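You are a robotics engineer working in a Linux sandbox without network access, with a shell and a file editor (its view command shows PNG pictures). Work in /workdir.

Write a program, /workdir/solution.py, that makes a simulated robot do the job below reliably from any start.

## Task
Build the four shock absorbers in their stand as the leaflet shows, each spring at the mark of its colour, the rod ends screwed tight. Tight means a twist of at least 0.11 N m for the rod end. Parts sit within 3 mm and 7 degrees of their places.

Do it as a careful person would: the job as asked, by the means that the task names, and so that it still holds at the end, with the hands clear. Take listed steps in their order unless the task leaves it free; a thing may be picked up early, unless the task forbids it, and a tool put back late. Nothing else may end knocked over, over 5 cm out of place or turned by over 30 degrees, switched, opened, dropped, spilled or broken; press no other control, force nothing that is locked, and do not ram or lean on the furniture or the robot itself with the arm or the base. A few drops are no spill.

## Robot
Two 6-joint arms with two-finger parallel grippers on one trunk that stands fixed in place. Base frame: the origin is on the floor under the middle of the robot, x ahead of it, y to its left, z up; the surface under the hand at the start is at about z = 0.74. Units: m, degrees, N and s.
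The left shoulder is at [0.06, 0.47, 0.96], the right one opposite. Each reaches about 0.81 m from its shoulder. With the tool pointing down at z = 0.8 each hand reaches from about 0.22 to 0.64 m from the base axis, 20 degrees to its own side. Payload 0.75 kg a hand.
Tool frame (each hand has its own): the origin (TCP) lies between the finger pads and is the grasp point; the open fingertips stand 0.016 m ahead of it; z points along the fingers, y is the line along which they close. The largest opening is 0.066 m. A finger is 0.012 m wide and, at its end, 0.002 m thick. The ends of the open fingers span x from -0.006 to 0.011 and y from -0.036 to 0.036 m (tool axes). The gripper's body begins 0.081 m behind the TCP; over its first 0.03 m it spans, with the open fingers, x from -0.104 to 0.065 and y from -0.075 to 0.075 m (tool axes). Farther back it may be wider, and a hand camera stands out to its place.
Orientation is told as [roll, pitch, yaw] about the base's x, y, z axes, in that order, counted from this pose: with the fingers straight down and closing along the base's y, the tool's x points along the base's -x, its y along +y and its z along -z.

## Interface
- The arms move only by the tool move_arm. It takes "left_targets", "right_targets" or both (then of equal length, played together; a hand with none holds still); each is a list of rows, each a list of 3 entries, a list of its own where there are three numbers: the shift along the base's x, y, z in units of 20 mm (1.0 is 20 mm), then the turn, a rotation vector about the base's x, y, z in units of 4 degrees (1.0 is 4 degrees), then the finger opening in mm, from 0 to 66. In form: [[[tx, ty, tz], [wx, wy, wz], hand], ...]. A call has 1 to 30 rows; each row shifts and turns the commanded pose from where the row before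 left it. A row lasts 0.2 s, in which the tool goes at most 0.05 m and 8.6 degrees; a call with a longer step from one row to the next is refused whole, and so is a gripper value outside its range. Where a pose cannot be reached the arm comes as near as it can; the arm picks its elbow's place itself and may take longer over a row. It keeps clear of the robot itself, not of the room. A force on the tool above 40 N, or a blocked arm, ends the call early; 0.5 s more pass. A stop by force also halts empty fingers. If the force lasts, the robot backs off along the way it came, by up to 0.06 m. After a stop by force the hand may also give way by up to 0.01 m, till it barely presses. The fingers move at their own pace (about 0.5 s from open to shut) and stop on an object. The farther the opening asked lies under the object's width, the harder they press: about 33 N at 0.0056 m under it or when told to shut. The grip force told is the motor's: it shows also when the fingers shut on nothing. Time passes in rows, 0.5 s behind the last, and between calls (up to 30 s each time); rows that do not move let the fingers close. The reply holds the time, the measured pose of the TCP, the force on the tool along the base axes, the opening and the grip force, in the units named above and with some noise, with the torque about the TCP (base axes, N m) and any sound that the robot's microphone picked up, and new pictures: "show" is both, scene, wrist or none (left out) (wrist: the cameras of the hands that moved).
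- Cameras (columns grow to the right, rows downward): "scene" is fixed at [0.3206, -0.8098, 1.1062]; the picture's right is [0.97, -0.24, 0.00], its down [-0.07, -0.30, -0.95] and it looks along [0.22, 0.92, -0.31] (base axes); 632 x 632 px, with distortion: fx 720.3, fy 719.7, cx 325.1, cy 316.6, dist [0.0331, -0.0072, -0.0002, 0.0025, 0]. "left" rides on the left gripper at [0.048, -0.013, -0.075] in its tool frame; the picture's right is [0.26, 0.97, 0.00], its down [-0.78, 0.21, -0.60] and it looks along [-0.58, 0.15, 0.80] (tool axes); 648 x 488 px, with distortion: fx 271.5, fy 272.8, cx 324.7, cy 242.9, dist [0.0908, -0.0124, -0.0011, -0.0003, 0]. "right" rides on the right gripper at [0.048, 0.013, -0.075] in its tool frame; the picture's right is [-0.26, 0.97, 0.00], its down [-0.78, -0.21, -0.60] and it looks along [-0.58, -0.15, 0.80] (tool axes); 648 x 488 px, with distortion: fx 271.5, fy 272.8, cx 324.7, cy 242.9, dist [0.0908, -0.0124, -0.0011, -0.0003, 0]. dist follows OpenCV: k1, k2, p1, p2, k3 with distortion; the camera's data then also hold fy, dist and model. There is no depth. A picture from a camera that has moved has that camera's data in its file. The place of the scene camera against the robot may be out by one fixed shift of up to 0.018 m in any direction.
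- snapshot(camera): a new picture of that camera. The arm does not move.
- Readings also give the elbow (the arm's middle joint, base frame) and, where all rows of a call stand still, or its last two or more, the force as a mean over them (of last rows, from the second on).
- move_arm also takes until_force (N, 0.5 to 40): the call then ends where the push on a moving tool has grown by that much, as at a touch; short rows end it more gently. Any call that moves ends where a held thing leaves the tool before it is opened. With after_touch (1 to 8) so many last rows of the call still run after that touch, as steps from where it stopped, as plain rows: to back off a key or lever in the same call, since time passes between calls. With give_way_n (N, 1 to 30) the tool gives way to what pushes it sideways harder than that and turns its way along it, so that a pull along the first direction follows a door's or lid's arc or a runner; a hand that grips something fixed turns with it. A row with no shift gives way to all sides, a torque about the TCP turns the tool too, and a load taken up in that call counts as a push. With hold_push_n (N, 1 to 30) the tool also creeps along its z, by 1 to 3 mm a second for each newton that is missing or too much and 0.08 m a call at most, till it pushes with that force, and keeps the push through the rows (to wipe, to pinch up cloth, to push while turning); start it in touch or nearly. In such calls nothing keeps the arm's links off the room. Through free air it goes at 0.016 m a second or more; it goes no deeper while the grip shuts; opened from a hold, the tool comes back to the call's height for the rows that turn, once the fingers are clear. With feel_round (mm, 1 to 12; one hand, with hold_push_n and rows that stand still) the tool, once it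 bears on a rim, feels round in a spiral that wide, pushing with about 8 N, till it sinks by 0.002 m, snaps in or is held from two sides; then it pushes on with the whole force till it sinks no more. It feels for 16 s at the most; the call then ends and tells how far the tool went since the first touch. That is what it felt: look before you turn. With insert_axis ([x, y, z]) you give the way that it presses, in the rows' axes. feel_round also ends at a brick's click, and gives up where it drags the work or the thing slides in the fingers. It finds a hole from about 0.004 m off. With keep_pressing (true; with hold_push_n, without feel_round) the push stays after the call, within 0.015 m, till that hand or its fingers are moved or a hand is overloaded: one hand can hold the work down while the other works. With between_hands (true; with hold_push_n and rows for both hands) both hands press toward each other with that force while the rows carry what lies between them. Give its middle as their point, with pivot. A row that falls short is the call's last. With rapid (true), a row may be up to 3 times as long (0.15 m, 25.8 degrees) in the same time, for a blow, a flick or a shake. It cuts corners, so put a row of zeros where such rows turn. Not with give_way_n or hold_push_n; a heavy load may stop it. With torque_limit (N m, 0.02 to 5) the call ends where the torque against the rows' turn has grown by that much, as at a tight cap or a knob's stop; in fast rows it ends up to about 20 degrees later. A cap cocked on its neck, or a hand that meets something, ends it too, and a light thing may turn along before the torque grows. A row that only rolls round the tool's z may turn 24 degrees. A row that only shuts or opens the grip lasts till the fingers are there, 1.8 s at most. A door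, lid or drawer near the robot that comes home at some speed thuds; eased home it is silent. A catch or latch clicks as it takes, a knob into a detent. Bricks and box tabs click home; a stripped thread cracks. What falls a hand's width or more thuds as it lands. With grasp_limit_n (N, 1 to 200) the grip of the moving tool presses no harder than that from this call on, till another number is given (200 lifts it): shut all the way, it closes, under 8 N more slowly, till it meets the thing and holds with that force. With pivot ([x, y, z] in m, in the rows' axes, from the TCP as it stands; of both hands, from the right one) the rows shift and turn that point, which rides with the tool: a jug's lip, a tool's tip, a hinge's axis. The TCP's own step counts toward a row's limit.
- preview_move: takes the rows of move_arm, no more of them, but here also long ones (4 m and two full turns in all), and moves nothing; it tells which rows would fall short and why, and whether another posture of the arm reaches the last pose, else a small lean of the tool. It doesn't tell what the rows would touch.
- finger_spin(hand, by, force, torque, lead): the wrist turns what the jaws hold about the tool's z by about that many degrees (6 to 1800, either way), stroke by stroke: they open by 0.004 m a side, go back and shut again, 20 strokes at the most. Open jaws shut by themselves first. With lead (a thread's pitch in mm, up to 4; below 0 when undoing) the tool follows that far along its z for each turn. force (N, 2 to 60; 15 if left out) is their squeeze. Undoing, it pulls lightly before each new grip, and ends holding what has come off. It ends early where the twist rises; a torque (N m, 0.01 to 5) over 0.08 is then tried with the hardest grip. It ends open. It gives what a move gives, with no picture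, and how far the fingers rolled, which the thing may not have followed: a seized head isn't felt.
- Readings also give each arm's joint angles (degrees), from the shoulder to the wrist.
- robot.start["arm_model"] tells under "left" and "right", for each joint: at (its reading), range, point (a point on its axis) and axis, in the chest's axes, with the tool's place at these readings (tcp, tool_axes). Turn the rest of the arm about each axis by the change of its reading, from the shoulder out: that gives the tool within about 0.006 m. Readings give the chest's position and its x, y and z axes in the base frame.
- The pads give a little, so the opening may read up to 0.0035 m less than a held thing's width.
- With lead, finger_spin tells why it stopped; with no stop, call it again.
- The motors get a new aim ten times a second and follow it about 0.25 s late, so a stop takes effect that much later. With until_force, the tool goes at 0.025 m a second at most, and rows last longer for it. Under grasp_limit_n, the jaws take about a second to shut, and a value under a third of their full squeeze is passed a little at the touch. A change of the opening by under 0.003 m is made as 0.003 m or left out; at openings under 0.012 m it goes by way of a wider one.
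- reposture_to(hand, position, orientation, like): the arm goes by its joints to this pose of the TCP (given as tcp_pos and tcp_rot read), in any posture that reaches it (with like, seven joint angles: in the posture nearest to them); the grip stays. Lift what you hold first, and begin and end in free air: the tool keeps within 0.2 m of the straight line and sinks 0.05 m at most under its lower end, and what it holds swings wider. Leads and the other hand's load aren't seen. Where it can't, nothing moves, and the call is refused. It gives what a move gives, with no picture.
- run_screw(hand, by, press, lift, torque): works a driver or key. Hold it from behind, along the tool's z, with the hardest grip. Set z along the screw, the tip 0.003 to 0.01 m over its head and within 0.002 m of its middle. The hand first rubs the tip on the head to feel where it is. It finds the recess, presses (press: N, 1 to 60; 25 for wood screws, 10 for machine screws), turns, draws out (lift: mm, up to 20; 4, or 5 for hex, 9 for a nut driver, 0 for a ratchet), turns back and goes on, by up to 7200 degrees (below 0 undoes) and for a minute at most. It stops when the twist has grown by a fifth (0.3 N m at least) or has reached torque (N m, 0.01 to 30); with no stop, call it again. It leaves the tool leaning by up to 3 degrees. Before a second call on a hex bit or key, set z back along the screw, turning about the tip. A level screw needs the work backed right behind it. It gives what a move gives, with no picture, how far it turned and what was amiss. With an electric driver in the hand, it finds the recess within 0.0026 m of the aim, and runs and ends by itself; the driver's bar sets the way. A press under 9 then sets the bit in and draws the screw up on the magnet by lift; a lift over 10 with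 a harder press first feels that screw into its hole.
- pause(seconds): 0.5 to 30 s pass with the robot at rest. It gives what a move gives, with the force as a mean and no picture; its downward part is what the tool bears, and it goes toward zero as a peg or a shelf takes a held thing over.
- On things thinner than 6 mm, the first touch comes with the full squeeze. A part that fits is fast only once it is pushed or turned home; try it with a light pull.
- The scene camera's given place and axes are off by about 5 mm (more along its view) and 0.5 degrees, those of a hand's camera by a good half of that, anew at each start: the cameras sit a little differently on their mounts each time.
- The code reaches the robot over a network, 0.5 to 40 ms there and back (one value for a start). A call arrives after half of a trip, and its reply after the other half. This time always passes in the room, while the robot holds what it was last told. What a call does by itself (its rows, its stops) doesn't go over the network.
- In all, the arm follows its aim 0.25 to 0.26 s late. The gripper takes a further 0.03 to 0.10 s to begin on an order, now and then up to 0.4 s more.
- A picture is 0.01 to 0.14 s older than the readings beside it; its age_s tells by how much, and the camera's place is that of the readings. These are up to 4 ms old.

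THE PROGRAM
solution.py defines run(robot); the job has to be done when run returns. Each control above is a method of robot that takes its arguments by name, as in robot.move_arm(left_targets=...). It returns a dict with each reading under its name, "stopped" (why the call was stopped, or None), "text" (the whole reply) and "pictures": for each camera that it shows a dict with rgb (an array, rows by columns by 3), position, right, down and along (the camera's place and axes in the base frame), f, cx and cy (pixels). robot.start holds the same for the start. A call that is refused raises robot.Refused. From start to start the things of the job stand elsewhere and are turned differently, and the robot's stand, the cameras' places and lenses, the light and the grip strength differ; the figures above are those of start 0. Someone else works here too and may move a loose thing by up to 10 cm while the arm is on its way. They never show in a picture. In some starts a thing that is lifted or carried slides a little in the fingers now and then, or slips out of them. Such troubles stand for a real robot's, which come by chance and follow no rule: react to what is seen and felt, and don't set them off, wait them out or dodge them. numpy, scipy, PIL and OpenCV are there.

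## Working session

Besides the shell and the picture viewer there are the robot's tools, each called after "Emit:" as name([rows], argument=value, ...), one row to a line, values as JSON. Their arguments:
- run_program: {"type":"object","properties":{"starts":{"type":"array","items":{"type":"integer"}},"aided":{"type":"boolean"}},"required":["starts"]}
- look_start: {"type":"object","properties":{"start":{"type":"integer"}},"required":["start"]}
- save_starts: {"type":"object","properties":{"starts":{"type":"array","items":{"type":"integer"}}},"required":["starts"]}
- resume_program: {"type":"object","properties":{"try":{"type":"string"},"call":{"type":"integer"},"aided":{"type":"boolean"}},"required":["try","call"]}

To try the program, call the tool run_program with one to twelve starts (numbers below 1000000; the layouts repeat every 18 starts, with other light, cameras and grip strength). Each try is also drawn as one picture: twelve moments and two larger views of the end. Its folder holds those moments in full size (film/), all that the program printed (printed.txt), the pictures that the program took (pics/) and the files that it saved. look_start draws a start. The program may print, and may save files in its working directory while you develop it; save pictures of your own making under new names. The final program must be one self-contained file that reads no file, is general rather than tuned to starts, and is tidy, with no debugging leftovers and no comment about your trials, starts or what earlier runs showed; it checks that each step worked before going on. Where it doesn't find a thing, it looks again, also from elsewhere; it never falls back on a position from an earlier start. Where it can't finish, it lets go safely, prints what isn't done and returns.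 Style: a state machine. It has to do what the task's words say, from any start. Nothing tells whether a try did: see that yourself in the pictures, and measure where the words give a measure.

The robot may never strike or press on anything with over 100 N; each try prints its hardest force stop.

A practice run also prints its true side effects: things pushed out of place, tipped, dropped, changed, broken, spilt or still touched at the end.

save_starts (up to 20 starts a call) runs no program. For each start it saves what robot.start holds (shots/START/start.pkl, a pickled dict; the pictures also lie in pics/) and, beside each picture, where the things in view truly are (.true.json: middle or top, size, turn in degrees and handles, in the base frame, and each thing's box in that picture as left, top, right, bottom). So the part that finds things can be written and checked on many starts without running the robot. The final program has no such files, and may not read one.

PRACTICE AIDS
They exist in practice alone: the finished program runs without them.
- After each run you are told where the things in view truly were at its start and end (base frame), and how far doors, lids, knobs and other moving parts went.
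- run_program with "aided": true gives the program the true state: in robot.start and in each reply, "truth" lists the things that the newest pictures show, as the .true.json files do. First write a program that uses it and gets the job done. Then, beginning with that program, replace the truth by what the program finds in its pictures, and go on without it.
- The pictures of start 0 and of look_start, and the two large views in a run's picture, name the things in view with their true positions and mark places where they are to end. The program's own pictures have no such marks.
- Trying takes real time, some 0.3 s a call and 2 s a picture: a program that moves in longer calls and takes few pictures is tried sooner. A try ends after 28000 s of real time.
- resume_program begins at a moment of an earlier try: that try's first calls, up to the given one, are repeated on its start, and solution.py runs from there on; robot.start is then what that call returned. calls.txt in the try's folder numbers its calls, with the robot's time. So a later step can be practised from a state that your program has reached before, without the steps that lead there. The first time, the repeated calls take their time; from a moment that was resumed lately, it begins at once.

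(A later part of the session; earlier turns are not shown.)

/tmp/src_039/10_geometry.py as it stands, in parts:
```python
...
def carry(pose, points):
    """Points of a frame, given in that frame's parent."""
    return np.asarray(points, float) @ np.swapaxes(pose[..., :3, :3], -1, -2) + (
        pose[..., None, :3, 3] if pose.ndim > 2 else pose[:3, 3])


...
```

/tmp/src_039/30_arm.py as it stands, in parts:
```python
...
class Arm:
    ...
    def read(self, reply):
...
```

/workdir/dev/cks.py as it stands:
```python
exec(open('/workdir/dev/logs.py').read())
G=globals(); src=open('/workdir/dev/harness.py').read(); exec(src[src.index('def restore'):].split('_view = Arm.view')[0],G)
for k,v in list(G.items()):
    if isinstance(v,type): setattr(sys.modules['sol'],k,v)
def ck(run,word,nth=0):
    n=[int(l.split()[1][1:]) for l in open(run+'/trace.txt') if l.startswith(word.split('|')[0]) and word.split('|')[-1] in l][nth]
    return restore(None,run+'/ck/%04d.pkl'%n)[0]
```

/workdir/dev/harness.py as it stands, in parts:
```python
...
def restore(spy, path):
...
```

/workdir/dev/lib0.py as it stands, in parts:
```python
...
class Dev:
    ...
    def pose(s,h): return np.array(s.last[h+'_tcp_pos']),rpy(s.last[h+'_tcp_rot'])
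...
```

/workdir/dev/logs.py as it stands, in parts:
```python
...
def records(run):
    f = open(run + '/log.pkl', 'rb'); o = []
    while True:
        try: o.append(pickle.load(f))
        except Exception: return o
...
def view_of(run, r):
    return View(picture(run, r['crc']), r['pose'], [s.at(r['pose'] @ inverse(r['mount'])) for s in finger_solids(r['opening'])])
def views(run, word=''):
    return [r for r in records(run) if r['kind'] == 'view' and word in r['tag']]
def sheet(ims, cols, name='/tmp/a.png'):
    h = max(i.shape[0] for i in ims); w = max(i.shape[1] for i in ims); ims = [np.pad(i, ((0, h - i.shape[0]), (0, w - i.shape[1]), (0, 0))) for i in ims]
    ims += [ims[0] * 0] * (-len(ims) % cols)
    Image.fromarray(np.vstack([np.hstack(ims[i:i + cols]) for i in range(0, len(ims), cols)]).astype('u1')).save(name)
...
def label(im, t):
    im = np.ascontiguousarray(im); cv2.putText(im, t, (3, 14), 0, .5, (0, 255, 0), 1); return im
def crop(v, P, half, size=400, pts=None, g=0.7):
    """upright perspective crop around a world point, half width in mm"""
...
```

```bash
cd /workdir && export OMP_NUM_THREADS=1 OPENBLAS_NUM_THREADS=1; sed -n 255,283p runs/039_start196/trace.txt | cut -c1-150; cat > /tmp/c7.py <<'E'
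exec(open('/workdir/dev/cks.py').read())
run='runs/039_start196'
B=restore(None,run+'/ck/0718.pkl')[0]; arm=B.arm
for r in records(run):
    if r['kind']=='call' and 716<r['n']<=729:
        arm.read(r['rep']); rep=r['rep']; print(r['n'],r['name'],len(r['args'].get('right_targets',[])),'t%.1f'%rep['clock'],'foot',carry(arm.tool,B.held.pose[:3,3]).round(1),'w%.1f'%arm.opening,rep['right_gripper_force'],np.round(rep['right_ft_force']),rep['stopped'], rep['text'][-120:] if rep['stopped'] else '')
ims=[]
for r in views(run):
    if r['n'] in (695,717,718,653,654):
        v=view_of(run,r); T=r['tool']; ims.append(label(crop(v,carry(T,(2,0,14)),28,400),'%d %s'%(r['n'],r['tag'])))
sheet(ims,5)
E
python /tmp/c7.py
```

```text
PICK n543 t1058
  descend 12.5/13.0 [1.1 0.1 0.5]
  held w23.7 share 1.00/63 d[ 0.4 -0.   0.7] pitch 0.4 tilt 0.2  true [ 0.8 -0.2  0.4] t0 y48.0
CARRY n551 t1070
  sight [0.1 0.  0. ]
  held w23.7 share 0.98/63 d[0.5 0.  0.7] pitch 0.1 tilt 0.2  true [-0.2  0.7  0.7] t0 y78.0
FIT n552 t1074
  press 4.6 5.4 5.2 2.6' 2.7' 2.6' 2.9' 0.9' foot [ 0.5 -0.1 92.3]
  released true [1.6 0.  0. ] t0 y78.0
CHOOSE n568 t1095

APPROACH n568 t1095 right cup slot 72 cost 6.0 at [ -48. -424.   -2.] t2 pick 54u put 54u
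  track [-8.3 -6.7 -1.2] a3 rest0 true [ 1.1 12.   1.1] t0 y45.0
PICK n570 t1107
  descend 12.0/12.2 [ 1.3 -0.4  0.7]
  held w22.5 share 0.68/59 d[0.1 0.4 2.9] pitch 1.3 tilt 2.2  true [ 1.1 11.9  2.1] t0 y31.0
CARRY n579 t1122
  sight False
  held w22.5 share 0.69/64 d[-0.6  0.3  6.4] pitch 2.7 tilt 0.3 SLID true [6.1 2.4 6.3] t1 y15.0
  STAND SLID [-3.6  1.6] -0.1
  sight [ 0.8 -0.1  0.9]
  sight False
  held w22.5 share 0.69/65 d[-0.3  0.1  0.8] pitch -0.0 tilt 0.6  true [1.6 2.3 4.4] t1 y15.0
FIT n582 t1132
  press 7.4 4.4 4.8 1.8' 2.4' 2.8' 2.2' 2.3' foot [-0.  -0.5 91.1]
  released true [0.6 1.  0. ] t0 y15.0
INSPECT n598 t1153
  STAND SLID [-0.5 -1.4] 0.0
  sight [0.7 0.2 0.6]
717 move_arm 8 t1356.2 foot [-152.4  -86.8   38.4] w10.9 19.2 [ 4.  3. -8.] None 
718 move_arm 27 t1362.3 foot [ -0.8  71.4 122.5] w10.9 19.6 [ -5. -11.   5.] None 
719 move_arm 3 t1363.6 foot [  0.2  70.6 120.6] w10.9 19.3 [ -6. -12.   2.] None 
720 reposture_to 0 t1364.4 foot [  0.5  71.3 122. ] w10.9 19.7 [ -8. -15.   6.] None 
721 move_arm 6 t1366.1 foot [ -0.3  73.3 120.5] w10.9 19.2 [ -7. -15.   6.] None 
722 move_arm 6 t1367.8 foot [ -0.4  72.  119.2] w10.9 19.6 [ -7. -14.   6.] None 
723 move_arm 3 t1369.0 foot [  0.4  72.3 117.9] w10.9 19.8 [-4. -8.  6.] None 
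724 move_arm 3 t1370.1 foot [  0.3  71.8 116.4] w10.9 19.2 [-4. -9.  6.] None 
725 move_arm 3 t1371.3 foot [  0.6  71.7 112.8] w10.9 19.1 [-3. -7.  5.] None 
726 move_arm 3 t1372.4 foot [  0.4  71.9 110.6] w10.9 19.5 [-5. -8.  6.] None 
727 move_arm 3 t1373.3 foot [  0.3  71.8 107.7] w0.0 11.4 [ 1.  3. -2.] stopped in row 3 (right hand): the held thing left the tool; the commanded pose is now the measured one .0]]
heard: thud
stopped in row 3 (right hand): the held thing left the tool; the commanded pose is now the measured one
728 reposture_to 0 t1374.1 foot [  0.3  71.8 107.7] w0.0 10.8 [ 0. -0. -2.] None 
729 move_arm 1 t1375.0 foot [  1.2  70.6 108.3] w25.0 0.1 [-4. -8.  0.] None 
```

View /tmp/a.png

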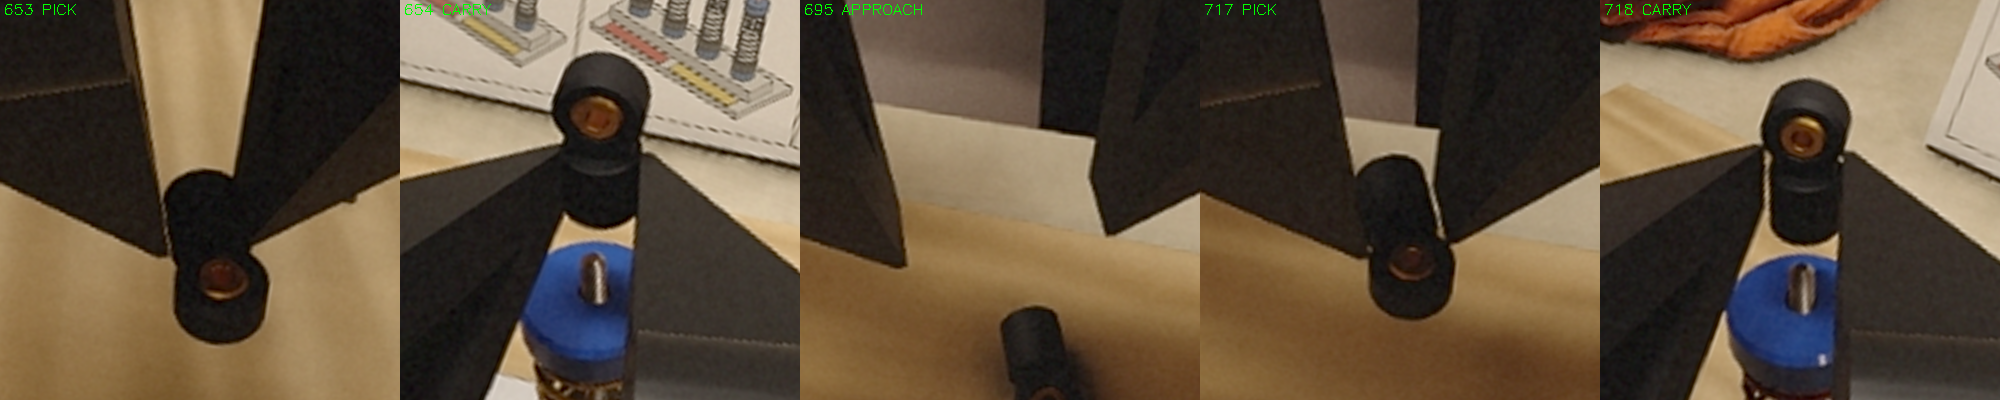

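```bash
cd /workdir && sed -n 1,15p runs/039_start196/trace.txt | cut -c1-100; awk '/^APPROACH/{printf "\n%s %s %s %s", $2,$4,$5,$0~/at/?substr($0,index($0," at "),22):""} /track/{printf " |T%s", substr($0,8,60)} /sight/{printf " s%s", substr($0,9)} /released/{printf " R%s", substr($0,17,18)} /press/{printf " P%s", substr($0,index($0,"foot")+4)}' runs/039_start196/trace.txt | cut -c1-260 | head -20
```

```text
CALIBRATE n0 t0
  sight [-22.6 -28.4   1.3]
  sight [-2.8 -2.7 -0.9]
  sight [-1.  -0.9  0.2]
  sight [-0.1  0.4 -0.3]
  sight [ 0.1  0.4 -0. ]
  sight [-20.4 -26.7  -1.3]
  sight [-9.8 -0.6 -5.3]
  sight False
  sight [  2.5 -11.1  11.9]
  sight [0.2 4.7 2. ]
  sight False
  sight [-0.6 -0.  -0.4]
SURVEY n15 t52
  found in 16 views (146 seeds): cu[ -10 -234]1.04 co[-84  75]1.02 co[-115  231]1.02 co[ 88 122]1.02
 s[-22.6 -28.4   1.3] s[-2.8 -2.7 -0.9] s[-1.  -0.9  0.2] s[-0.1  0.4 -0.3] s[ 0.1  0.4 -0. ] s[-20.4 -26.7  -1.3] s[-9.8 -0.6 -5.3] sFalse s[  2.5 -11.1  11.9] s[0.2 4.7 2. ] sFalse s[-0.6 -0.  -0.4]
n32 left damper  at [-39. 183.  17.] t |T [-0.2  0.4 -1. ] a0 rest0 true [ 0.1 -0.3  1.5] t90 y-90.0 s[ 0.4 -0.8  0. ] P [1.  0.4 9. ] R[0.6 0.  0. ] t0 y
n55 left damper  at [-39. 231.  17.] t |T [ 0.3 -0.8 -0. ] a0 rest0 true [-0.5  1.   0.2] t90 y-90.0 s[ 0.2  0.1 -0.2] P [1.6 0.5 9.2] R[0.6 0.  0. ] t0 y
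n79 left damper  at [-39. 279.  17.] t |T [ 0.5 -0.7  0. ] a0 rest0 true [-0.4  0.8 -0.1] t90 y-90.0 s[-0.  -0.1  0. ] P [ 0.8 -0.5 17.5] s[-0.1 -0.   0. ] P [1.4 0.8 9.3] R[0.6 0.  0. ] t0 y
n113 left damper  at [-39. 135.  17.] t |T [ 1.  -0.8 -0.9] a0 rest0 true [-0.8  0.7  1.1] t90 y-90.0 s[ 0.2 -0.2  0. ] P [ 2.6 -0.8 17.2] s[0.1 0.  0.3] P [ 2.4  0.1 17.3] s[ 0.  -0.1  0. ] P [1.9 0.6 9.5] R[0.6 0.  0. ] t0 y s[ 0.2 -0.   0. ]
n168 left collar  at [-115.  279.    5. |T [1.1 0.  0.8] a1 rest0 true [-0.5  0.1 -1.4] t0 y-90.0 s[ 0.  -0.3  0.2] P [ 1.4  0.7 32.9] R[ 1.6  1.  -0.5] t
n198 left collar  at [ 88. 122.   5.] t |T [ 1.2 -0.4  0.8] a0 rest0 true [-0.3  0.4 -1.4] t0 y-110.0 s[0.  0.1 0. ] P [ 1.3  0.  33. ] R[ 1.6  0.  -0.5] t
n232 left collar  at [-115.  231.    5. |T [ 0.1 -0.4  1. ] a1 rest0 true [ 0.4  0.3 -1.5] t0 y-90.0 s[ 0.1 -0.1  0. ] P [ 2.1  0.1 32.8] R[ 1.6  0.  -0.5] t
n264 left collar  at [-84.  75.   5.] t |T [ 0.8 -0.   0.9] a1 rest0 true [-0.4 -0.1 -1.7] t0 y27.0 s[-0.   0.2 -0.2] P [ 1.3  0.  33.5] R[ 1.6  0.  -0.5] t s[ 0.2 -0.1  0.1]
n296 right spring  at [  28. -387.   20. |T [-2.5  6.3  0.3] a1 rest0 true [-2.2 -1.  -0.3] t0 y-138.0 s[-0.   0.1 -1.5] P [ 0.8  0.7 72.5] s[ 2.3 -1.1  0.1] P [ 1.3  4.1 72.9] s[ 0.3 -0.1 -0.3] P [ 1.  -1.1 72.4] s[ 0.2 -2.2 -0.2] P [-2.5  2.2 40.9] R[-0.4  0
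n352 right spring  at [  72. -257.   29. |T [-6.3  8.6  0.3] a4 rest0 true [-0.6 -4.7 -0.3] t0 y-73.0 s[ 1.2 -1.6  0.7] P [-0.4 -1.  40.2] R[1.6 0.  0. ] t0 y
n382 right spring  at [  62. -203.   29. |T [-6.1  7.7  0.4] a2 rest0 true [-0.  -5.2 -0.4] t0 y90.0 s[2.1 0.1 0.9] P [ 0.6 -1.  40.5] R[ 1.6 -0.   0. ] t
n410 right spring  at [  69. -139.   29. |T [-8.8 -1.5 -2.2] a2 rest0 true [5.8 5.4 2.2] t0 y-90.0 sFalse P [-110.1  -31.3   -6.1]
n430 left spring  at [-110.  -31.   29. |T [ 8.8  0.2 -0.4] a1 rest0 true [-0.1  0.1  0.4] t0 y-150.0 s[ 0.2  0.1 -0. ] P [ 3.3 -0.2 41.5] R[1.6 0.  0. ] t0 y s[ 0.2 -0.1  0.1]
n462 left cup  at [-72.  32.   7.] t |T [ 0.4 -0.9  0.2] a0 rest0 true [ 0.4  0.1 -0.2] t0 y-69.0 s[-0.2  0.   0. ] P [ 0.6  1.2 92.5] R[0.6 0.  0. ] t0 y
n488 right cup  at [ -10. -234.    7. |T [-5.1 10.   0.3] a0 rest0 true [ 0.6 -6.6 -0.3] t0 y-90.0 s[ 1.9 -0.8 -0.3] P [  1.4   1.1 115.3] s[ 0.4  0.1 -0.7] P [  1.2   3.3 114.6] s[ 0.2 -1.1 -0.6] P [  1.   -0.9 113.7] s[ 0.3 -1.3 -0.6] P [-1.1  0.9 92.8] R[0.
n540 left cup  at [-86. -93.   7.] t |T [-2.2  4.3  0.3] a0 rest0 true [ 0.4 -0.2 -0.2] t0 y47.0 s[0.1 0.  0. ] P [ 0.5 -0.1 92.3] R[1.6 0.  0. ] t0 y
n568 right cup  at [ -48. -424.   -2. |T [-8.3 -6.7 -1.2] a3 rest0 true [ 1.1 12.   1.1] t0 y45.0 sFalse s[ 0.8 -0.1  0.9] sFalse P [-0.  -0.5 91.1] R[0.6 1.  0. ] t0 y s[0.7 0.2 0.6]
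n599 right rod  at [-146. -237.    5. |T [-0.6 -0.5 -0.4] a0 rest1  s[-2.4  0.6  0.1] P [  0.7   0.7 116.1] s[-0.8  0.1 -0.1] P [  1.4   2.6 116.3] s[-0.2 -0.1 -0.1] P [  0.4  -1.2 111.8] R
n642 right rod  at [-129. -299.    5. |T [-6.   0.4 -3.1] a1 rest1  s[-0.6 -0.2 -0.7] P [ -0.2   0.2 109.1] R
```

```bash
cd /workdir; ls; wc -l src/*.py
```

```text
build.sh
dev
mk.sh
pics
runs
shots
solution.py
src
start0
   148 src/10_geometry.py
   191 src/20_vision.py
   367 src/30_arm.py
    78 src/40_stand.py
   126 src/45_shapes.py
   177 src/50_parts.py
   157 src/60_plan.py
   146 src/65_moves.py
   335 src/70_sight.py
   140 src/75_screw.py
   518 src/80_job.py
  2383 total
```

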